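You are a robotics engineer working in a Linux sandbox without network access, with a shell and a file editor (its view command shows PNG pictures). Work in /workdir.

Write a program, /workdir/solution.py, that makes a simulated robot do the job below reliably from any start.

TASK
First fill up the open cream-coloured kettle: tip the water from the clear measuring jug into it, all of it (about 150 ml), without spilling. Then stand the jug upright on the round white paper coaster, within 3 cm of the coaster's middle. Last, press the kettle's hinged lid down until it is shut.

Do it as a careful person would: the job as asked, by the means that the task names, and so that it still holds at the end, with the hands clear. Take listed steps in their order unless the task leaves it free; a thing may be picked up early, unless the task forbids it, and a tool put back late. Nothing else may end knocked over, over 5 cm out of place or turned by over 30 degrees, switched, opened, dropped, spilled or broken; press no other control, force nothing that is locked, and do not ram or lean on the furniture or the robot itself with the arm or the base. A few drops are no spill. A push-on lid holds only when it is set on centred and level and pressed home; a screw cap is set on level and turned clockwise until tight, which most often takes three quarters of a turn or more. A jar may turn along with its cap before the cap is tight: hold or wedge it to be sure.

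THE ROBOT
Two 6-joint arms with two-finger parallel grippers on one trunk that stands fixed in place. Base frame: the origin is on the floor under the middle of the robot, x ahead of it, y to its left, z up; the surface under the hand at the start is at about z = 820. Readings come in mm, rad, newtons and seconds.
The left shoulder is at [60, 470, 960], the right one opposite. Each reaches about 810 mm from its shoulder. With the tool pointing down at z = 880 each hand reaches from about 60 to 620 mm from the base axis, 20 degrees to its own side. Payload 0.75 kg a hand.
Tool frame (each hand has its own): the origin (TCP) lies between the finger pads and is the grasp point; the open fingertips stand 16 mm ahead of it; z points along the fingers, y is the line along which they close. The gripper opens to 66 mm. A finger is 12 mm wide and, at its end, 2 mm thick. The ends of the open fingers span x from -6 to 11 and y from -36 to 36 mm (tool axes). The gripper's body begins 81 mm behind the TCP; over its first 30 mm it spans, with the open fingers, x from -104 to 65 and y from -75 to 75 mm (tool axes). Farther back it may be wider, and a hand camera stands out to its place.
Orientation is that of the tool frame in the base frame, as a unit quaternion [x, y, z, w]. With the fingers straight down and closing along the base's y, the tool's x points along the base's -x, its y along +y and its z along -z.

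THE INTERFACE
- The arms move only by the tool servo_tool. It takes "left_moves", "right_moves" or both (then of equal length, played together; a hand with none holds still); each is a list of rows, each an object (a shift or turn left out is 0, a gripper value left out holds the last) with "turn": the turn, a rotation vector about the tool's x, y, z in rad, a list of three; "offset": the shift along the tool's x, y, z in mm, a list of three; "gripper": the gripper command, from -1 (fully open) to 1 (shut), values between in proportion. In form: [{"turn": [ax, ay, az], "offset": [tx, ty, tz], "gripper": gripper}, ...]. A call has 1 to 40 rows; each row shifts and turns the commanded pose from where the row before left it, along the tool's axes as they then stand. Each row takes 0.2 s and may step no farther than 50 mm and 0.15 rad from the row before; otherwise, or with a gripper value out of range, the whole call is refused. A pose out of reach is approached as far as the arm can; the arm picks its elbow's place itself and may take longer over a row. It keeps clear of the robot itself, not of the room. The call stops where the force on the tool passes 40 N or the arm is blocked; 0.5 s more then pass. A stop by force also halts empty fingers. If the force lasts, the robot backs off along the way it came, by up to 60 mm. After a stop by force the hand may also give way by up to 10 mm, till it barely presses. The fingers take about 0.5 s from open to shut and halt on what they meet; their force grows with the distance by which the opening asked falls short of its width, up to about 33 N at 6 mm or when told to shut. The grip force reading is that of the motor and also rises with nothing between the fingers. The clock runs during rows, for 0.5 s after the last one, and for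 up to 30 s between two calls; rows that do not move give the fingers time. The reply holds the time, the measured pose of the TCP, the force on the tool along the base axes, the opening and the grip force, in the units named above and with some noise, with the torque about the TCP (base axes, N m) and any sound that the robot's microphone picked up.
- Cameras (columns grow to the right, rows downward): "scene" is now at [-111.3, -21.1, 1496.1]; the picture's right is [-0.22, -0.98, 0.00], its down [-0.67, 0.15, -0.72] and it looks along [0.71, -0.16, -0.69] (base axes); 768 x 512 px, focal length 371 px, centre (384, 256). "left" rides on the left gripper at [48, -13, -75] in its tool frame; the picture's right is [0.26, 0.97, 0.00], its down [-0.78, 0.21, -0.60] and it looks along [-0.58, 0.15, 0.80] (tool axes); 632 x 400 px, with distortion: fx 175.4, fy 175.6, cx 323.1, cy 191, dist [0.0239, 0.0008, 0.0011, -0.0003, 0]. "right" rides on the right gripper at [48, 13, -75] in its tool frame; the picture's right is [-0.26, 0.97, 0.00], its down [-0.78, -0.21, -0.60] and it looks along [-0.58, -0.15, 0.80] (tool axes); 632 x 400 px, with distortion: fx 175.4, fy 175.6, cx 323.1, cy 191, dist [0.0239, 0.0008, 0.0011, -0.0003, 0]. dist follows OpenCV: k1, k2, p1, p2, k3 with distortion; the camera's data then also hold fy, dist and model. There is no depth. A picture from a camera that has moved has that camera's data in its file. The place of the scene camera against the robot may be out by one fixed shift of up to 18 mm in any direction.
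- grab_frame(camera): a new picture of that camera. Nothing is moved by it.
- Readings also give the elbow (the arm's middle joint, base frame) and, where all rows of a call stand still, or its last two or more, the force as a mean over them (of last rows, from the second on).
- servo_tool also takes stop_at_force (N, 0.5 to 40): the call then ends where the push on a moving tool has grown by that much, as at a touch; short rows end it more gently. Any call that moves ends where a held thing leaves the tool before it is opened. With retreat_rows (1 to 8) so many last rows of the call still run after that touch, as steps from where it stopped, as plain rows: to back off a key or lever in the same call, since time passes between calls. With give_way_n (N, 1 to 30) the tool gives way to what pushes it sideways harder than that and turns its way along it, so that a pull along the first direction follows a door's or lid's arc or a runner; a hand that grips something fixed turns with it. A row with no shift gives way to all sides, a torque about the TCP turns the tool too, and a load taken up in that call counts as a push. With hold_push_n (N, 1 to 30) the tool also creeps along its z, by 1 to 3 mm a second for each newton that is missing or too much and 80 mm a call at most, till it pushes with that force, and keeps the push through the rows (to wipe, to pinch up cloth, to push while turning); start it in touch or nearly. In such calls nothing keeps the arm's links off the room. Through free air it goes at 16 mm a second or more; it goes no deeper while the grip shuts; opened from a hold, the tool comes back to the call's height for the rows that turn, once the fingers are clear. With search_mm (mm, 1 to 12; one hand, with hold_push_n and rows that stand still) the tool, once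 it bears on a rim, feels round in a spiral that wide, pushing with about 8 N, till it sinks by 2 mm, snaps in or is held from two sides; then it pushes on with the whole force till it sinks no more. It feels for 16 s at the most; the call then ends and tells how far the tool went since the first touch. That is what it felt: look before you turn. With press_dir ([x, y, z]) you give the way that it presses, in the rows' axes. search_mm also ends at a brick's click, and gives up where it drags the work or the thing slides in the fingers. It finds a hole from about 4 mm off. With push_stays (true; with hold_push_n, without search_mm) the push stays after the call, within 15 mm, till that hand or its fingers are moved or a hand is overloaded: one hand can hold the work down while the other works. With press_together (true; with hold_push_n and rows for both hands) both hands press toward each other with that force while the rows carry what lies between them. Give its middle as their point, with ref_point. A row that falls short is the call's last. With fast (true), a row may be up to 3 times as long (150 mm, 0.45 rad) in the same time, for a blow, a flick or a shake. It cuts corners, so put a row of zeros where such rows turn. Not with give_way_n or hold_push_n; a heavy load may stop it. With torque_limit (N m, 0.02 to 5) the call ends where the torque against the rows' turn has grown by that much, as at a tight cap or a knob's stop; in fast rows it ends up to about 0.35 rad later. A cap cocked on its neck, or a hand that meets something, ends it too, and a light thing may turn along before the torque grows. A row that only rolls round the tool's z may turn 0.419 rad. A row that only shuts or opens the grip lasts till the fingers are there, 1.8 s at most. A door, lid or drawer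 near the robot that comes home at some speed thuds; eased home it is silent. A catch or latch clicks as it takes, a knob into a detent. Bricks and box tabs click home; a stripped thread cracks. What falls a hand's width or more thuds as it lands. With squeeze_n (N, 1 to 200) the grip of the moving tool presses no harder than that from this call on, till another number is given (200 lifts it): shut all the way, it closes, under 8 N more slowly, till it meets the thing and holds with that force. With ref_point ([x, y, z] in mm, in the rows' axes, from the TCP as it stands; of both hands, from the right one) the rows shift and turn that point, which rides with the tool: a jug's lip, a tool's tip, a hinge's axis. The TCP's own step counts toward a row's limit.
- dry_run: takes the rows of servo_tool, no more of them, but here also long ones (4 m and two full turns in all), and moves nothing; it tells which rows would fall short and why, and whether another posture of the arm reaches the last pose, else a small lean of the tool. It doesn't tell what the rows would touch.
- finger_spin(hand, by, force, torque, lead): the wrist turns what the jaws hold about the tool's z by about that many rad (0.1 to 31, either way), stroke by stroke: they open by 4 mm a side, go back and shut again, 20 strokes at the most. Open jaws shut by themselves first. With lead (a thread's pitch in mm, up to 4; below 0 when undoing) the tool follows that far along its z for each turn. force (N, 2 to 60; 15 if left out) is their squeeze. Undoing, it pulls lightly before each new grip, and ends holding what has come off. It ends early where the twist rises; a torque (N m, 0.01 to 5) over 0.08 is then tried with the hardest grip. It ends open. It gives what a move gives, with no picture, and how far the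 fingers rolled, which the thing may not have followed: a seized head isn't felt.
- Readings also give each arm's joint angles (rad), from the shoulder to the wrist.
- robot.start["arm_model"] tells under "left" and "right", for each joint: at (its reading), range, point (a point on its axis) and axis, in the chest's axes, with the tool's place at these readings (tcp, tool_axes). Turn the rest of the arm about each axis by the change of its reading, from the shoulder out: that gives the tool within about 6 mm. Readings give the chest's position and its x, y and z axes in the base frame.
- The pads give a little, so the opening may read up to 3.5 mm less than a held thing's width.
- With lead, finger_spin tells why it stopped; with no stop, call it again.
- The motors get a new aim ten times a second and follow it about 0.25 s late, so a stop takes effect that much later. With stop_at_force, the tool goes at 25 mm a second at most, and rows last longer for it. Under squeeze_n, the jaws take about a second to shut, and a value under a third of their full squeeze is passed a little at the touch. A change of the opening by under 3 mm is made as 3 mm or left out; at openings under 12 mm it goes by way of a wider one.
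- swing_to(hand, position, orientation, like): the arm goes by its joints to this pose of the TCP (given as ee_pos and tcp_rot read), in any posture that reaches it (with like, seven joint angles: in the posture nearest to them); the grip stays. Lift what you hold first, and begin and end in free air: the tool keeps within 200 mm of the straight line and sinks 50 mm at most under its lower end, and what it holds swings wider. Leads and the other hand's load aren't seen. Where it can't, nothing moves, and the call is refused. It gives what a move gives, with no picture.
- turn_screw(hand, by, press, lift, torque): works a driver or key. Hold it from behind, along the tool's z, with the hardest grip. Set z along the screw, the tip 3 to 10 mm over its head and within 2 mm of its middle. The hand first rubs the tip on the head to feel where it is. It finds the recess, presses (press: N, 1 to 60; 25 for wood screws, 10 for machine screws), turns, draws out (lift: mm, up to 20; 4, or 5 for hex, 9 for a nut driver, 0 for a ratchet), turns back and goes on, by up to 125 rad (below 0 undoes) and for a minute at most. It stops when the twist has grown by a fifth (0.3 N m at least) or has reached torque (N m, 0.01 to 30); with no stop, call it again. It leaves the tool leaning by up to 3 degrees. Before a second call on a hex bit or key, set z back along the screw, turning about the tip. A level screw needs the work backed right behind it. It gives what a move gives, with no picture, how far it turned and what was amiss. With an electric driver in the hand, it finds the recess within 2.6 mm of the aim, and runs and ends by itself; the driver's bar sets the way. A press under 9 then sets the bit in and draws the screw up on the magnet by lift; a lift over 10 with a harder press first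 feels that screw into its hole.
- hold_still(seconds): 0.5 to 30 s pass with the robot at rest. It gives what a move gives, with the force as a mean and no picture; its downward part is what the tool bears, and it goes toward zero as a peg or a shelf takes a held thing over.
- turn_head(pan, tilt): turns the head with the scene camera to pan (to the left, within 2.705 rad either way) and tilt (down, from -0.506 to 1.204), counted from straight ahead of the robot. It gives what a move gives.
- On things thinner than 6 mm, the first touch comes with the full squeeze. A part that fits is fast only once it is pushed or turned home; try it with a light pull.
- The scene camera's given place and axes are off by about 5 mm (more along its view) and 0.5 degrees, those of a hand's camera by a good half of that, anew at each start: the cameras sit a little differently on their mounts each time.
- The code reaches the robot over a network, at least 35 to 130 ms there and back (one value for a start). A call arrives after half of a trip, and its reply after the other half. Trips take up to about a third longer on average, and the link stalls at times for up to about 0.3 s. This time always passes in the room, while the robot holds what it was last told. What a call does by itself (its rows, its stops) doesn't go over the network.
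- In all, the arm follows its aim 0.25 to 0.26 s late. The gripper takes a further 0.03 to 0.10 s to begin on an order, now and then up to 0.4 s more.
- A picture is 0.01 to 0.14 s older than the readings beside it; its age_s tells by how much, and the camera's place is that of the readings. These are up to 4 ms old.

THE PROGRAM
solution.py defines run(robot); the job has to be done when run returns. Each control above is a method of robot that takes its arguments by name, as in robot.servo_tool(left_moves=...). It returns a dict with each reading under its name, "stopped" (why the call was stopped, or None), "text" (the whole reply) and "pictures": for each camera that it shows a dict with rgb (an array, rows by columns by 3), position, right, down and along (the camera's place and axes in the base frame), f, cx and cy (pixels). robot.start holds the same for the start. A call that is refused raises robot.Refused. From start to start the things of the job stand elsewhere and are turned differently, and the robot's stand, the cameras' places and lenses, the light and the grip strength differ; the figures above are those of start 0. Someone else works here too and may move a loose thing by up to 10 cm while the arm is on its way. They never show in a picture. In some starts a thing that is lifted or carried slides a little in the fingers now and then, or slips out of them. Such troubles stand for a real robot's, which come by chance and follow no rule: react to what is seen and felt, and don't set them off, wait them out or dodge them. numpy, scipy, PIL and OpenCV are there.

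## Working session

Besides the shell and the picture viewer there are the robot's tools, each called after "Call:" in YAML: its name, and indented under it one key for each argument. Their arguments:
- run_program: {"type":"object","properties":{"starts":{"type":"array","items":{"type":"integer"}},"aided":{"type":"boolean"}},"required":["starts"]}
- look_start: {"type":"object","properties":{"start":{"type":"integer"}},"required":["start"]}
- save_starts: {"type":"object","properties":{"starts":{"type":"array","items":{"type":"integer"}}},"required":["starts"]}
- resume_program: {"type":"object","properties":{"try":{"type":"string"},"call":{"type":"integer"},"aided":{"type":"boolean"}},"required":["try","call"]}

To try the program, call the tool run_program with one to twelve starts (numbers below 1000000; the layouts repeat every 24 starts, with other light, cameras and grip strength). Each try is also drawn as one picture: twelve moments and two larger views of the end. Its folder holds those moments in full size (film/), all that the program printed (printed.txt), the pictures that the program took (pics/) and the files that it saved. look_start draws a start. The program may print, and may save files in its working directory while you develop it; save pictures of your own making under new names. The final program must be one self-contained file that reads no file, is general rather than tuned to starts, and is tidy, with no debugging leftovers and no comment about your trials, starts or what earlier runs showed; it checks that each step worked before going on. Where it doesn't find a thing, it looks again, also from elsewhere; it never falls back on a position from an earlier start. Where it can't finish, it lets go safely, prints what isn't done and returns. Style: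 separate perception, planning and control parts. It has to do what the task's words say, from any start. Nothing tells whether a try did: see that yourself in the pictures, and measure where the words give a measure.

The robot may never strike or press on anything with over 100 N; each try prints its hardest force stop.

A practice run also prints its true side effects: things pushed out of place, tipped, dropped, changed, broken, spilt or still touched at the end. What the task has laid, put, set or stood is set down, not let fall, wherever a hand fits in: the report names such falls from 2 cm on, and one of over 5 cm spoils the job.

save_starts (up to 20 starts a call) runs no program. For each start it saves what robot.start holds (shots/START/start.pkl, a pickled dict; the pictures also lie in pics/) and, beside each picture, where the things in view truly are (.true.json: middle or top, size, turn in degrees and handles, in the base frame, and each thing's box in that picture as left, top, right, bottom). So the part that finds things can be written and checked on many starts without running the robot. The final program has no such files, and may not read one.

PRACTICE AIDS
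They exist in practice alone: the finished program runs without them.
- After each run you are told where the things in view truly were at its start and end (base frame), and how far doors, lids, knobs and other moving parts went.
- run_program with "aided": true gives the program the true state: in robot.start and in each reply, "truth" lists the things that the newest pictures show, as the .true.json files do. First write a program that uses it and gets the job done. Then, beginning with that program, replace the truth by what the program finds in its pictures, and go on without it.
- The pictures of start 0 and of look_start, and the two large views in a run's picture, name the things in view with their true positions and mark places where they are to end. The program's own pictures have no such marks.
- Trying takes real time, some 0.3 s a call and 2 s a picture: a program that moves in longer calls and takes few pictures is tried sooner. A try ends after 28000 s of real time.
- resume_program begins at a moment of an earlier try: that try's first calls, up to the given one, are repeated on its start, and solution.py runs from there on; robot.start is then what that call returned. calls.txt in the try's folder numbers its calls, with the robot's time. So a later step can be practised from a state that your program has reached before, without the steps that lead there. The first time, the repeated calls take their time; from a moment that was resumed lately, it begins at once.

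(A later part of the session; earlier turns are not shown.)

```bash
cd /workdir && cat src/a_geom.py src/b_shapes.py
```

```text
"""Fill the kettle from the measuring jug, stand the jug on the coaster, shut the kettle's lid.

Lengths are in mm and angles in rad; poses are 4 x 4 matrices in the base frame.
The parts are: shapes of the things, perception, planning, control, and the job itself.
"""
import itertools
from collections import namedtuple
from functools import partial

import cv2
import numpy as np
from scipy.spatial.transform import Rotation

# ======================================================================================
# Poses
# ======================================================================================

DEG = np.pi / 180
UP = np.array([0.0, 0.0, 1.0])


def shift(v):
    """Pose(s) that shift by v."""
    v = np.asarray(v, float)
    pose = np.tile(np.eye(4), v.shape[:-1] + (1, 1))
    pose[..., :3, 3] = v
    return pose


def turn(axis, angle):
    """Pose(s) that turn about the axis 0, 1 or 2."""
    angle = np.asarray(angle, float)
    pose = np.tile(np.eye(4), angle.shape + (1, 1))
    i, j = (axis + 1) % 3, (axis + 2) % 3
    pose[..., i, i] = pose[..., j, j] = np.cos(angle)
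    pose[..., j, i] = np.sin(angle)
    pose[..., i, j] = -np.sin(angle)
    return pose


def twist(v):
    """Pose(s) from a shift and a rotation vector, six numbers each."""
    v = np.asarray(v, float)
    pose = shift(v[..., :3])
    pose[..., :3, :3] = Rotation.from_rotvec(v[..., 3:].reshape(-1, 3)).as_matrix().reshape(v.shape[:-1] + (3, 3))
    return pose


def untwist(pose):
    rotvec = Rotation.from_matrix(pose[..., :3, :3].reshape(-1, 3, 3)).as_rotvec()
    return np.concatenate([place(pose), rotvec.reshape(pose.shape[:-2] + (3,))], -1)


def place(pose):
    return pose[..., :3, 3]


def heading(pose):
    return np.arctan2(pose[..., 1, 0], pose[..., 0, 0])


def lean(pose):
    return np.arccos(np.clip(pose[..., 2, 2], -1, 1))


def inverse(pose):
    return np.linalg.inv(pose)


def apply(pose, points):
    """Points (n x 3) under pose(s)."""
    return points @ np.swapaxes(pose[..., :3, :3], -1, -2) + pose[..., None, :3, 3]


def vec(x, y, z):
    return np.stack(np.broadcast_arrays(x, y, z), -1).astype(float)


def toward(azimuth):
    return vec(np.cos(azimuth), np.sin(azimuth), 0)


def norm(v):
    return np.sqrt((v * v).sum(-1))


def unit(v):
    return v / (norm(v)[..., None] + 1e-9)


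def wrap(angle):
    return (angle + np.pi) % (2 * np.pi) - np.pi


def standing(x, y, yaw, z):
    return shift(vec(x, y, z)) @ turn(2, yaw)


def pointing(azimuth, dip, roll=0.0):
    """Tool turned to point along an azimuth, dipped below the level, its camera underneath at roll 0."""
    return turn(2, azimuth) @ turn(1, np.pi / 2 + dip) @ turn(2, roll)


def gap_between(pose, goal):
    """Shift and turn, in the base axes, that take a pose to the goal."""
    return np.r_[place(goal) - place(pose), Rotation.from_matrix(goal[:3, :3] @ pose[:3, :3].T).as_rotvec()]


def nudged(poses, by):
    """Poses shifted and turned about their own origins, in the base axes."""
    change = twist(by)
    result = np.array(np.broadcast_arrays(poses, change)[0])
    result[..., :3, :3] = change[..., :3, :3] @ poses[..., :3, :3]
    result[..., :3, 3] += place(change)
    return result


def blend(a, b, count):
    """Poses on the straight way from a (left out) to b; a and b may be stacks of poses."""
    share = np.arange(1, count + 1)[:, None] / count
    spin = untwist(inverse(a) @ b)[..., None, :] * share * [0, 0, 0, 1, 1, 1]
    poses = a[..., None, :, :] @ twist(spin)
    poses[..., :3, 3] = place(a)[..., None, :] + share * (place(b) - place(a))[..., None, :]
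    return poses


# ======================================================================================
# Shapes of the things
# ======================================================================================

COUNTER = 820.0

# A tapered wall, drawn out to a spout that points along x; spout_width is an angle.
Wall = namedtuple("Wall", "foot top height spout spout_width spout_start")
# A bar bent through corners (x, z); its section is an ellipse with these half axes.
Bar = namedtuple("Bar", "corners bend thick wide")

# Jug: origin in the middle of its foot, x toward the spout.
JUG = Wall(49.0, 59.5, 145.0, 14.5, 0.35, 99.0)
JUG_HANDLE = Bar(((-58.0, 132.5), (-93.0, 129.0), (-93.0, 26.0)), 16.0, 5.2, 9.0)
JUG_LIP = np.array([JUG.top + JUG.spout, 0.0, JUG.height])
HANDLE_X = JUG_HANDLE.corners[1][0]

# Kettle: origin in the middle of its foot, x toward the spout.
KETTLE = Wall(80.5, 59.5, 197.0, 19.5, 0.27, 140.0)
KETTLE_HANDLE = Bar(((-60.0, 182.5), (-122.0, 182.5), (-130.0, 51.0), (-68.0, 36.0)), 28.0, 10.6, 10.8)
KETTLE_MOUTH, BAND_HEIGHT, BAND_RADIUS = 56.0, 16.5, 76.0
HINGE = np.array([-61.5, 0.0, 199.0])
LID_OPEN, LID_LENGTH, LID_RADIUS, LID_THICK, KNOB = 82 * DEG, 101.0, 56.5, 5.0, 74.0

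COASTER_RADIUS = 48.0
MUG = Wall(38.0, 39.0, 95.0, 0.0, 1.0, 0.0)

# Cuts through a finger: the tool's z, and the spans in x and outward from its gripping face.
FINGER_SECTIONS = ((17, (-6, 8), (0, 2)), (-35, (-22, 20), (2, 22)), (-52, (-28, 27), (3, 25)), (-70, (-20, 18), (4, 26)))


def wall_points(wall, angle, z):
    rise = np.clip((z - wall.spout_start) / (wall.height - wall.spout_start), 0, 1)
    radius = (wall.foot + (wall.top - wall.foot) * z / wall.height
              + wall.spout * rise ** 2 * np.exp(-(wrap(angle) / wall.spout_width) ** 2))
    return vec(radius * np.cos(angle), radius * np.sin(angle), z)


def bar_points(bar):
    """Rings of points round a bar, whose far end is rounded."""
    corners = np.insert(np.array(bar.corners), 1, 0, axis=1)
    t = np.linspace(0, 1, 7)[:, None]
    line = [corners[:1]]
    for before, corner, after in zip(corners, corners[1:], corners[2:]):
        line.append(corner + bar.bend * ((1 - t) ** 2 * unit(before - corner) + t ** 2 * unit(after - corner)))
    line = np.concatenate(line + [corners[-1:]])
    length = np.r_[0, np.cumsum(norm(np.diff(line, axis=0)))]
    to_end = np.r_[np.linspace(length[-1], 8, int(length[-1] / 4.5)), 4, 1.5, 0.2]
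    line = np.stack([np.interp(length[-1] - to_end, length, c) for c in line.T], -1)
    across = np.cross(unit(np.gradient(line, axis=0)), [0, 1, 0])[:, None]
    angle = np.arange(20)[:, None] * np.pi / 10
    section = bar.thick * np.cos(angle) * across + bar.wide * np.sin(angle) * np.array([0, 1, 0])
    return line[:, None] + np.sqrt(1 - np.maximum(1 - to_end / 8, 0) ** 2)[:, None, None] * section


def lid_frame(opening):
    """The lid in the kettle's frame: origin on the hinge, x toward its free edge, z out of its top."""
    return shift(HINGE) @ turn(1, -opening)


def from_segment(points, a, b):
    a, b = np.asarray(a, float), np.asarray(b, float)
    along = np.clip((points - a) @ (b - a) / ((b - a) @ (b - a)), 0, 1)
    return norm(points - a - along[..., None] * (b - a))


def from_prism(across, along):
    """Distance from a solid, given the signed distances from its side and from its ends."""
    return np.hypot(np.maximum(across, 0), np.maximum(along, 0)) + np.minimum(np.maximum(across, along), 0)


def from_wall(points, wall):
    z = points[..., 2]
    radius = wall.foot + (wall.top - wall.foot) * np.clip(z / wall.height, 0, 1)
    return from_prism(np.hypot(points[..., 0], points[..., 1]) - radius, z - wall.height)


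def from_bar(points, bar):
    corners = np.insert(np.array(bar.corners), 1, 0, axis=1)
    return np.minimum.reduce([from_segment(points, a, b) for a, b in zip(corners, corners[1:])]) - bar.wide


def from_lid(points, opening=LID_OPEN):
    p = apply(inverse(lid_frame(opening)), points)
    outline = np.maximum(np.hypot(p[..., 0] + HINGE[0], p[..., 1]) - LID_RADIUS, p[..., 0] - LID_LENGTH)
    return np.minimum(from_prism(outline, np.abs(p[..., 2] - 2) - LID_THICK), norm(p - [KNOB, 0, 18]) - 13)


def from_kettle_body(points):
    spout = from_segment(points, (52, 0, 184), (70, 0, 187)) - 9
    switch = from_segment(points, (-40, 68, 22), (-60, 104, 22)) - 16
    return np.minimum.reduce([from_wall(points, KETTLE), from_bar(points, KETTLE_HANDLE), spout, switch])


def from_jug(points):
    spout = from_segment(points, (50, 0, 120), (66, 0, 138)) - 10
    return np.minimum.reduce([from_wall(points, JUG), from_bar(points, JUG_HANDLE), spout])
```

```bash
cd /workdir && cat src/c_see.py
```

```text
# ======================================================================================
# Perception: pictures, and outlines matched to their edges
# ======================================================================================

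class View:
    """A picture with its camera, and maps of its edges."""

    def __init__(self, picture):
        self.pose = np.eye(4)
        self.pose[:3] = np.transpose([picture[key] for key in ("right", "down", "along", "position")])
        self.focal = picture["f"], picture.get("fy", picture["f"])
        self.centre = picture["cx"] - 0.5, picture["cy"] - 0.5
        self.dist = picture.get("dist")
        red, green, blue = np.moveaxis(cv2.GaussianBlur(picture["rgb"].astype(np.float32), (0, 0), 0.7), -1, 0)
        level = (red + green + blue) / 3 + 20
        self.tones = {"dark": -np.log(level),
                      "cool": cv2.GaussianBlur((2 * blue - red - green) / level, (0, 0), 0.7),
                      "green": cv2.GaussianBlur((green - red) / level, (0, 0), 0.7)}
        self.clear = np.ones(level.shape, np.uint8)
        self.maps = {}

    def pixels(self, points, pose=np.eye(4)):
        """Columns and rows at which the points of a thing at this pose, or at these poses, show."""
        relative = (inverse(self.pose) @ pose).astype(np.float32)
        x, y, z = np.moveaxis(relative[..., :3, :3] @ points.T.astype(np.float32) + relative[..., :3, 3:], -2, 0)
        z = np.maximum(z, 0.3 * np.maximum(np.abs(x), np.abs(y)) + 1e-3)
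        x, y = x / z, y / z
        if self.dist is not None:
            k1, k2, p1, p2, k3 = map(float, self.dist)
            r = np.minimum(x * x + y * y, 6)
            grow = 1 + r * (k1 + r * (k2 + r * k3)) + 2 * (p1 * y + p2 * x)
            x, y = x * grow + p2 * r, y * grow + p1 * r
        return self.focal[0] * x + self.centre[0], self.focal[1] * y + self.centre[1]

    def sample(self, image, points, pose=np.eye(4)):
        return read(image, *self.pixels(points, pose))

    def hide(self, corners):
        """Mark the part of the picture that a convex body with these corners covers."""
        hull = cv2.convexHull(np.transpose(self.pixels(corners)).astype(np.int32))
        cv2.fillConvexPoly(self.clear, hull, 0)
        cv2.polylines(self.clear, [hull], True, 0, 9)

    def hide_balls(self, middles, radii):
        depths = apply(inverse(self.pose), middles)[:, 2]
        for column, row, depth, radius in zip(*self.pixels(middles), depths, radii):
            if depth > radius:
                cv2.circle(self.clear, (int(column), int(row)), int(self.focal[0] * radius / depth), 0, -1)

    def edges(self, tone, blur):
        """Four channels: the doubled direction of any edge, and the direction in which the tone grows."""
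        if (tone, blur) not in self.maps:
            self.maps[tone, blur] = (cv2.GaussianBlur(self.edges(tone, 0), (0, 0), blur) * (1 + blur * blur) ** 0.5
                                     if blur else self.sharp_edges(tone))
        return self.maps[tone, blur]

    def sharp_edges(self, tone):
        slopes = {name: (cv2.Scharr(image, -1, 1, 0) + 1j * cv2.Scharr(image, -1, 0, 1)) / (32 * FAINT_EDGE[name])
                  for name, image in self.tones.items()}

        def strength_nearby(energy):
            return 1 + (energy + cv2.dilate(energy, np.ones((3, 3)))) / 2

        any_edge = sum(s * s for s in slopes.values()) / strength_nearby(sum(np.abs(s) ** 2 for s in slopes.values()))
        growth = slopes[tone] * np.abs(slopes[tone]) / strength_nearby(np.abs(slopes[tone]) ** 2)
        maps = np.stack([any_edge.real, any_edge.imag, growth.real, growth.imag], -1)
        return (maps * self.clear[..., None]).astype(np.float32)


FAINT_EDGE = {"dark": 0.02, "cool": 0.02, "green": 0.02}       # change of a tone per pixel


def hand_view(picture, tool, opening):
    """The view of a hand's camera, without what its own fingers cover."""
    view = View(picture)
    for side in (-1, 1):
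        corners = [(x, side * (opening / 2 + y), z) for z, xs, ys in FINGER_SECTIONS for x in xs for y in ys]
        view.hide(apply(tool, np.array(corners, float)))
    return view


def field_of(view, tool):
    """For a hand's view at this tool pose: a function that tells which points would show from other tool poses."""
    return lambda tools, points: view.sample(view.clear, points, tool @ inverse(tools)) > 0


def read(image, columns, rows):
    """An image's values between its pixels; 0 outside."""
    flat = [np.asarray(a, np.float32).reshape(-1, a.shape[-1]) for a in (columns, rows)]
    return cv2.remap(image, *flat, cv2.INTER_LINEAR).reshape(columns.shape + image.shape[2:])


# Short strokes of an outline: their ends, a point on their inner side, and how much each counts
# as an edge of any kind and as one toward whose inner side the thing's tone grows.
Strokes = namedtuple("Strokes", "start end inner weights")


def strokes(line, inner, plain, toned, keep=True):
    count = len(line) - 1
    weights = np.stack([np.broadcast_to(w, count) for w in (plain, toned)], -1)
    keep = np.broadcast_to(keep, count)
    return Strokes(line[:-1][keep], line[1:][keep], np.broadcast_to(inner, line.shape)[1:][keep], weights[keep])


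def gather(parts):
    return Strokes(*(np.concatenate(field) for field in zip(*parts)))


def silhouette(rings, eye, plain, toned):
    """Strokes where the lines of sight graze a surface that is given as rings of points."""
    normals = np.cross(np.roll(rings, -1, 1) - np.roll(rings, 1, 1), np.gradient(rings, axis=0))
    facing = (unit(normals) * (eye - rings)).sum(-1)
    following = np.roll(facing, -1, 1)
    index, parts = np.arange(len(rings)), []
    for sign in (1, -1):
        crossing = (sign * facing > 0) & (sign * following <= 0)
        at = crossing.argmax(1)
        share = (facing / (facing - following + 1e-9))[index, at, None]
        line = (1 - share) * rings[index, at] + share * np.roll(rings, -1, 1)[index, at]
        found = crossing.any(1)
        keep = found[1:] & found[:-1] & (norm(np.diff(line, axis=0)) < 25)
        parts.append(strokes(line, rings.mean(1), plain, toned, keep))
    return gather(parts)


ROUND = np.linspace(-np.pi, np.pi, 61)


def wall_rings(wall, low):
    return wall_points(wall, ROUND[None, :-1], np.linspace(low, wall.height, 22)[:, None])


def faces_eye(wall, z, eye):
    """For each stroke round a wall at this height, whether the wall's outside faces the eye."""
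    angle = ROUND[1:] - np.pi / 60
    normals = toward(angle) - (wall.top - wall.foot) / wall.height * UP
    return (normals * (eye - wall_points(wall, angle, z))).sum(-1) > 0


def jug_body_outline(eye):
    parts = [silhouette(wall_rings(JUG, 5), eye, 0.5, 0.5)]
    for z, end_faces_eye, weight_within in ((1.0, eye[2] < 0, 0.1), (JUG.height, eye[2] > JUG.height, 0.5)):
        outermost = faces_eye(JUG, z, eye) != end_faces_eye
        parts.append(strokes(wall_points(JUG, ROUND, z), z * UP, np.where(outermost, 0.5, weight_within), 0.5 * outermost))
    return gather(parts)


def jug_outline(eye):
    return gather([jug_body_outline(eye), silhouette(bar_points(JUG_HANDLE), eye, 0.5, 0.5)])


def kettle_body_outline(eye):
    near, mouth_shows = faces_eye(KETTLE, 0, eye), eye[2] > KETTLE.height + 10
    return gather([silhouette(wall_rings(KETTLE, BAND_HEIGHT), eye, 0.5, 0),
                   strokes(BAND_RADIUS * toward(ROUND), 30 * UP, 0.1, 0.9, near),
                   strokes(wall_points(KETTLE, ROUND, BAND_HEIGHT), wall_points(KETTLE, ROUND, -20), 0.1, 0.9, near),
                   strokes(wall_points(KETTLE, ROUND, KETTLE.height), KETTLE.height * UP, 0.3, 0.7 * mouth_shows)])


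def lid_outline(eye, opening):
    x, y = np.minimum(LID_RADIUS * np.cos(ROUND) - HINGE[0], LID_LENGTH), LID_RADIUS * np.sin(ROUND)
    top, underside = (apply(lid_frame(opening), vec(x, y, z)) for z in (LID_THICK, -2))
    middle, normal = top.mean(0), lid_frame(opening)[:3, 2]
    top_outermost = (((top[1:] - middle) * (eye - top[1:])).sum(-1) > 0) != (normal @ (eye - middle) > 0)
    return gather([strokes(top, middle - 4 * normal, 0.2, 0.6, top_outermost),
                   strokes(underside, middle - 4 * normal, 0.2, 0.6, ~top_outermost)])


def kettle_outline(eye, opening):
    return gather([kettle_body_outline(eye), silhouette(bar_points(KETTLE_HANDLE), eye, 0.2, 0.8), lid_outline(eye, opening)])


def coaster_outline(eye):
    return strokes(COASTER_RADIUS * toward(ROUND), np.zeros(3), 0.4, 0.6)


def mug_outline(eye):
    return gather([silhouette(wall_rings(MUG, 2), eye, 1, 0), strokes(wall_points(MUG, ROUND, MUG.height), MUG.height * UP, 1, 0),
                   strokes(wall_points(MUG, ROUND, 0), np.zeros(3), 1, 0, faces_eye(MUG, 0, eye))])


def from_opaque_kettle(points, opening):
    return np.minimum.reduce([from_wall(points, KETTLE), from_bar(points, KETTLE_HANDLE) + 5, from_lid(points, opening)])


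# How a thing looks: its outline from an eye, the nearly round part of that, the tone that is stronger within it,
# and the distance from its own opaque parts. The milky jug and the white coaster look cooler than the warm room.
Looks = namedtuple("Looks", "outline body tone opaque")
JUG_LOOKS = Looks(jug_outline, jug_body_outline, "cool", None)
COASTER_LOOKS = Looks(coaster_outline, coaster_outline, "cool", None)
MUG_LOOKS = Looks(mug_outline, mug_outline, "dark", None)


def kettle_looks(opening):
    return Looks(partial(kettle_outline, opening=opening), kettle_body_outline, "dark",
                 partial(from_opaque_kettle, opening=opening))


def solid(distance, pose):
    """The distance from a thing at this pose, for points in the base frame."""
    return lambda points: distance(apply(inverse(pose), points))


def in_sight(view, points, solids):
    """Which points show in the picture; solids are functions that give the distance from opaque things."""
    shown = view.sample(view.clear, points) > 0
    to_eye = place(view.pose) - points
    steps = np.minimum(np.cumsum(np.linspace(5, 20, 36)), norm(to_eye)[:, None])
    rays = points[:, None] + steps[..., None] * unit(to_eye)[:, None]
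    for distance in solids:
        shown &= distance(rays).min(-1) > -2
    return shown


class Match:
    """Tells how well the outline of a thing near a given pose lies on the edges of a picture."""

    def __init__(self, view, looks, pose, solids=()):
        every = looks.outline(place(inverse(pose) @ view.pose))
        solids = list(solids) + ([solid(looks.opaque, pose)] if looks.opaque else [])
        shown = in_sight(view, apply(pose, (every.start + every.end) / 2), solids)
        start, end, inner = (np.dot([1, 1j], view.pixels(p, pose)) for p in every[:3])
        length = np.abs(end - start)
        inward = 1j * (end - start) / (length + 1e-6)
        inward *= np.sign(((inner - start) / inward).real)
        plain, toned = every.weights.T * length
        shown[0] |= not shown.any()
        self.view, self.tone, self.points = view, looks.tone, ((every.start + every.end) / 2)[shown]
        self.pattern = np.stack([plain * (inward ** 2).real, plain * (inward ** 2).imag,
                                 toned * inward.real, toned * inward.imag], -1)[shown].astype(np.float32)
        self.length = (plain + toned)[shown].sum() + 1e-6
        self.share = self.length / (plain + toned).sum()

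    def pixels(self, poses, blur=0):
        """The length of outline that lies on edges, for each pose."""
        values = self.view.sample(self.view.edges(self.tone, blur), self.points, poses)
        return values.reshape(values.shape[:-2] + (-1,)) @ self.pattern.ravel()

    def quality(self, poses, blur=0):
        return self.pixels(poses, blur) / self.length


def best_change(worth, spread, blurs, stiffness, size, near=None):
    """Differential evolution, from blurred to sharp edges, for the change that has most worth(changes, blur).

    A change as large as spread has to gain stiffness pixels of matched outline."""
    rng = np.random.default_rng(0)
    spread = np.asarray(spread, float)
    crowd = rng.normal(size=(12 * size, len(spread))) * rng.uniform(0.3, 1.3, (12 * size, 1))
    crowd[0] = 0
    if near is not None:
        crowd = near / spread + 0.4 * crowd

    def value(changes, blur):
        return worth(changes * spread, blur) - stiffness * (changes ** 2).sum(1)

    for blur in blurs:
        values = value(crowd, blur)
        best = np.argsort(-values)[:size]
        crowd, values = crowd[best], values[best]
        for _ in range(3 * len(spread)):
            leaders = crowd[np.argsort(-values)[rng.integers(size // 4, size=size)]]
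            one, another = crowd[rng.integers(size, size=(2, size))]
            trial = (crowd + rng.uniform(0, 0.8, (size, 1)) * (leaders - crowd) + rng.uniform(0.2, 0.8, (size, 1)) * (one - another)
                     + 0.01 * blur * rng.normal(size=crowd.shape))
            tried = value(trial, blur)
            better = tried > values
            crowd[better], values[better] = trial[better], tried[better]
    return crowd[values.argmax()] * spread


# ======================================================================================
# Perception: finding the things
# ======================================================================================

Found = namedtuple("Found", "pose quality")
WORKPLACE = ((180, 860), (-520, 560))
SURE, LIKELY = 0.35, 0.24           # qualities of a match


def square(half, step):
    offsets = np.arange(-half, half + 1, step)
    return vec(offsets[:, None], offsets[None, :], 0).reshape(-1, 3)


def likely_places(view, looks, area, count):
    """Places on the counter where the round part of the thing matches best."""
    body = Looks(looks.body, None, looks.tone, None)
    places, worth = [], []
    for x, y in itertools.product(*(np.arange(low + 70, high + 70, 147) for low, high in area)):
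        pose = standing(x, y, 0, COUNTER)
        match = Match(view, body, pose)
        places.append(place(pose) + square(70, 7))
        worth.append(match.quality(shift(places[-1]), 1.5) * match.share)
    places, worth = np.concatenate(places), np.concatenate(worth)
    for _ in range(count):
        best = places[worth.argmax()]
        worth[norm(places - best) < 40] = -1
        yield best


def stood(view, looks, pose, solids, spread=(6, 6, 0, 0.1)):
    """The best match near this pose of a thing that stands upright."""
    def moved(changes):
        return shift(changes[..., :3]) @ pose @ turn(2, changes[..., 3])

    match = Match(view, looks, pose, solids)
    best = moved(best_change(lambda changes, blur: match.pixels(moved(changes), blur), spread, (1.5, 0.7), 2.0, 50))
    match = Match(view, looks, best, solids)
    return Found(best, match.quality(best, 0.7) * min(1, match.share / 0.6))


def search(view, looks, solids, area):
    """The best match anywhere in the area, in any heading, of a thing that stands upright on the counter."""
    found = []
    for spot in likely_places(view, looks, area, 4):
        tried = []
        for yaw in np.arange(24) * 15 * DEG:
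            pose = shift(spot) @ turn(2, yaw)
            match = Match(view, looks, pose, solids)
            poses = shift(square(12, 4)) @ pose
            quality = match.quality(poses, 1.5) * min(1, match.share / 0.6)
            tried.append(Found(poses[quality.argmax()], quality.max()))
        found += sorted(tried, key=lambda f: -f.quality)[:2]
    found = [stood(view, looks, f.pose, solids) for f in sorted(found, key=lambda f: -f.quality)[:4]]
    return max(found, key=lambda f: f.quality)


def bare_counter(view, near):
    """A mask of the pixels that have the colour which the counter has round this place."""
    around = vec(near[0] + 60, near[1], COUNTER) + square(220, 10)
    around = around[in_sight(view, around, ())]
    mask = view.clear > 0
    for tone, limit in (("cool", 0.09), ("green", 0.045), ("dark", 0.55)):
        mask &= np.abs(view.tones[tone] - np.median(view.sample(view.tones[tone], around))) < limit
    return mask.astype(np.uint8)


def is_white_disc(view, bare, pose, solids):
    """Whether a good part of a coaster at this pose shows, lighter and cooler than the bare counter round it."""
    disc = square(42, 6)
    inside, around = (apply(pose, points) for points in (disc[norm(disc) < 42], 62 * toward(ROUND)))
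    inside_shows, around_shows = in_sight(view, inside, solids), in_sight(view, around, solids)
    if min(inside_shows.mean(), around_shows.mean()) < 0.3 or view.sample(bare, around[around_shows]).mean() < 0.7:
        return False
    dark, cool = (view.sample(view.tones[tone], inside[inside_shows])
                  - np.median(view.sample(view.tones[tone], around[around_shows])) for tone in ("dark", "cool"))
    return np.percentile(dark, 30) < -0.05 and np.percentile(dark, 85) < 0.25 and 0.05 < np.median(cool) < 0.25


def search_coaster(view, bare, solids, area):
    found = [stood(view, COASTER_LOOKS, shift(spot), solids, (5, 5, 0, 0))
             for spot in likely_places(view, COASTER_LOOKS, area, 12)]
    white = [f for f in found if is_white_disc(view, bare, f.pose, solids)]
    return max(white + [Found(None, 0.0)], key=lambda f: f.quality)


def locate(views, looks, pose, pivot, doubt, solids=()):
    """The best match in all six freedoms near this pose; doubt is a shift and a turn about the pivot."""
    spread = np.repeat(doubt, 3)

    def moved(changes):
        return shift(pivot) @ twist(changes) @ shift(-pivot) @ pose

    def improved(change, blurs):
        matches = [Match(view, looks, pose if change is None else moved(change), solids) for view in views]
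        length = sum(match.length for match in matches)
        stiffness = 3 + length / 100

        def on_edges(changes, blur):
            return sum(match.pixels(moved(changes), blur) for match in matches)

        change = best_change(on_edges, spread, blurs, stiffness, 120, change)
        pixels = on_edges(change, blurs[-1])
        return change, pixels / max(length, 150), pixels - stiffness * ((change / spread) ** 2).sum()

    fits = [improved(improved(None, blurs)[0], (2, 1, 0.7)) for blurs in ((6, 3, 1.5), (3.5, 2, 1), (2, 1))]
    change, quality, _ = max(fits, key=lambda fit: fit[2])
    return Found(moved(change), quality)


def with_true_heading(view, jug, pivot, doubt, solids):
    """The standing jug's pose, turned if this view from near by clearly shows another heading."""
    fits = [locate([view], JUG_LOOKS, jug, pivot, doubt, solids)]
    if fits[0].quality < SURE + 0.05:
        fits += [locate([view], JUG_LOOKS, jug @ turn(2, yaw), pivot, doubt, solids) for yaw in (-0.7, -0.35, 0.35, 0.7)]
    best = max(fits, key=lambda f: f.quality)
    yaw = wrap(heading(best.pose) - heading(jug))
    return jug @ turn(2, yaw) if abs(yaw) > 0.2 and best.quality > SURE else jug


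def around(pose):
    """The area within which someone may have moved a thing, or all of the workplace."""
    return WORKPLACE if pose is None else [(middle - 140, middle + 140) for middle in place(pose)[:2]]


def out_of_sight(view, looks, pose, solids):
    """Whether a thing may still stand at this pose, too much covered to be made out."""
    match = Match(view, looks, pose, solids)
    return match.share < 0.3 or match.quality(shift(square(4, 2)) @ pose, 0.7).max() > LIKELY


def track(view, looks, last, solids):
    """The pose of an upright thing that last stood at this one, if at any; None if it is lost."""
    found = Found(None, 0.0) if last is None else stood(view, looks, last, solids, (6, 6, 0, 0.04))
    if found.quality < SURE + 0.07:
        rival = search(view, looks, solids, around(last))
        if last is not None:
            # Where the handle hardly shows, a wrong heading can match a little better than the right one.
            way = place(rival.pose) - place(last)
            found = max(found, stood(view, looks, shift(way) @ last, solids, (6, 6, 0, 0.04)), key=lambda f: f.quality)
        if last is None or rival.quality > found.quality + (0.2 if norm(way) < 12 else 0.04):
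            found = rival
    if found.quality > SURE:
        return found.pose
    return last if last is not None and out_of_sight(view, looks, last, solids) else None


def track_coaster(view, bare, last, solids):
    found = search_coaster(view, bare, solids, around(last))
    if found.quality > SURE:
        return found.pose
    if last is not None and (out_of_sight(view, COASTER_LOOKS, last, solids) or is_white_disc(view, bare, last, solids)):
        return last
    return None


def search_mugs(view, solids):
    """The places of mugs and the like, apart from the given things."""
    spots = [spot for spot in likely_places(view, MUG_LOOKS, WORKPLACE, 8) if all(far(spot[None]) > 75 for far in solids)]
    found = [stood(view, MUG_LOOKS, shift(spot), solids, (5, 5, 0, 0)) for spot in spots]
    return [place(f.pose) for f in found if f.quality > SURE + 0.03]


def lid_raised(view, kettle):
    """How well a raised lid matches, at whatever opening it does best."""
    matches = [Match(view, Looks(partial(lid_outline, opening=opening), None, "dark", None), kettle)
               for opening in np.linspace(30 * DEG, LID_OPEN, 11)]
    return max(match.quality(shift(square(2, 2)) @ kettle, 0.7).max() for match in matches)


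def free_spots(view, bare, jug, coaster):
    """Places near the standing jug, its own first, that have bare counter all round."""
    spots = place(jug) + square(200, 40)
    spots = spots[np.argsort(norm(spots - place(jug)))]
    foot = square(72, 12)
    points = spots[:, None] + foot[norm(foot) <= 72]
    behind_jug = ~in_sight(view, points.reshape(-1, 3), [lambda p: solid(from_jug, jug)(p) - 12]).reshape(points.shape[:2])
    behind_jug &= norm(points - place(jug)) < 130
    free = (view.sample(bare, points.reshape(-1, 3)).reshape(points.shape[:2]) | behind_jug).mean(1) > 0.98
    if coaster is not None:
        free &= norm(spots - place(coaster)) > 120
    free[0] = True
    return spots[free][:30]


def moved(before, after):
    if before is None or after is None:
        return before is not after
    return norm(place(after) - place(before)) > 12 or abs(wrap(heading(after) - heading(before))) > 0.15


class World:
    """Where the things stand, as the scene camera shows them; a pose is None while it is not known."""

    def __init__(self):
        self.kettle = self.jug = self.coaster = self.spots = None
        self.mugs = []
        self.opening = LID_OPEN
        self.all_in_view = False
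        self.camera_offset = np.zeros(3)

    def kettle_solid(self):
        return [] if self.kettle is None else [solid(kettle_looks(self.opening).opaque, self.kettle)]

    def update(self, view, held_jug=None):
        """Follow the things in a view of the scene camera. Returns whether one of them has moved."""
        before = self.kettle, self.jug, self.coaster
        kettle = track(view, kettle_looks(self.opening), self.kettle, [] if held_jug is None else [solid(from_jug, held_jug)])
        if kettle is not None:
            self.kettle = kettle
        if held_jug is None:
            self.jug = track(view, JUG_LOOKS, self.jug, self.kettle_solid())
        jug = self.jug if held_jug is None else held_jug
        self.all_in_view = kettle is not None and jug is not None
        if self.all_in_view:
            self.update_coaster(view, jug)
        return any(moved(*pair) for pair in zip(before, (self.kettle, self.jug, self.coaster)))

    def update_coaster(self, view, jug):
        bare = bare_counter(view, place(self.kettle) + [0, 120, 0])
        self.coaster = track_coaster(view, bare, self.coaster, self.kettle_solid() + [solid(from_jug, jug)])

    def chart_counter(self, view):
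        """Note where the counter is free, and where mugs stand."""
        self.spots = free_spots(view, bare_counter(view, place(self.jug) - [0, 120, 0]), self.jug, self.coaster)
        seen = search_mugs(view, self.kettle_solid() + [solid(from_jug, self.jug)])
        self.mugs = seen + [mug for mug in self.mugs if all(norm(mug - other_mug) > 110 for other_mug in seen)]

    def correct_camera(self, by):
        self.camera_offset = self.camera_offset + by
        self.spots, self.mugs = self.spots + by, [mug + by for mug in self.mugs]
        self.kettle, self.jug, self.coaster = (pose if pose is None else shift(by) @ pose
                                               for pose in (self.kettle, self.jug, self.coaster))
```

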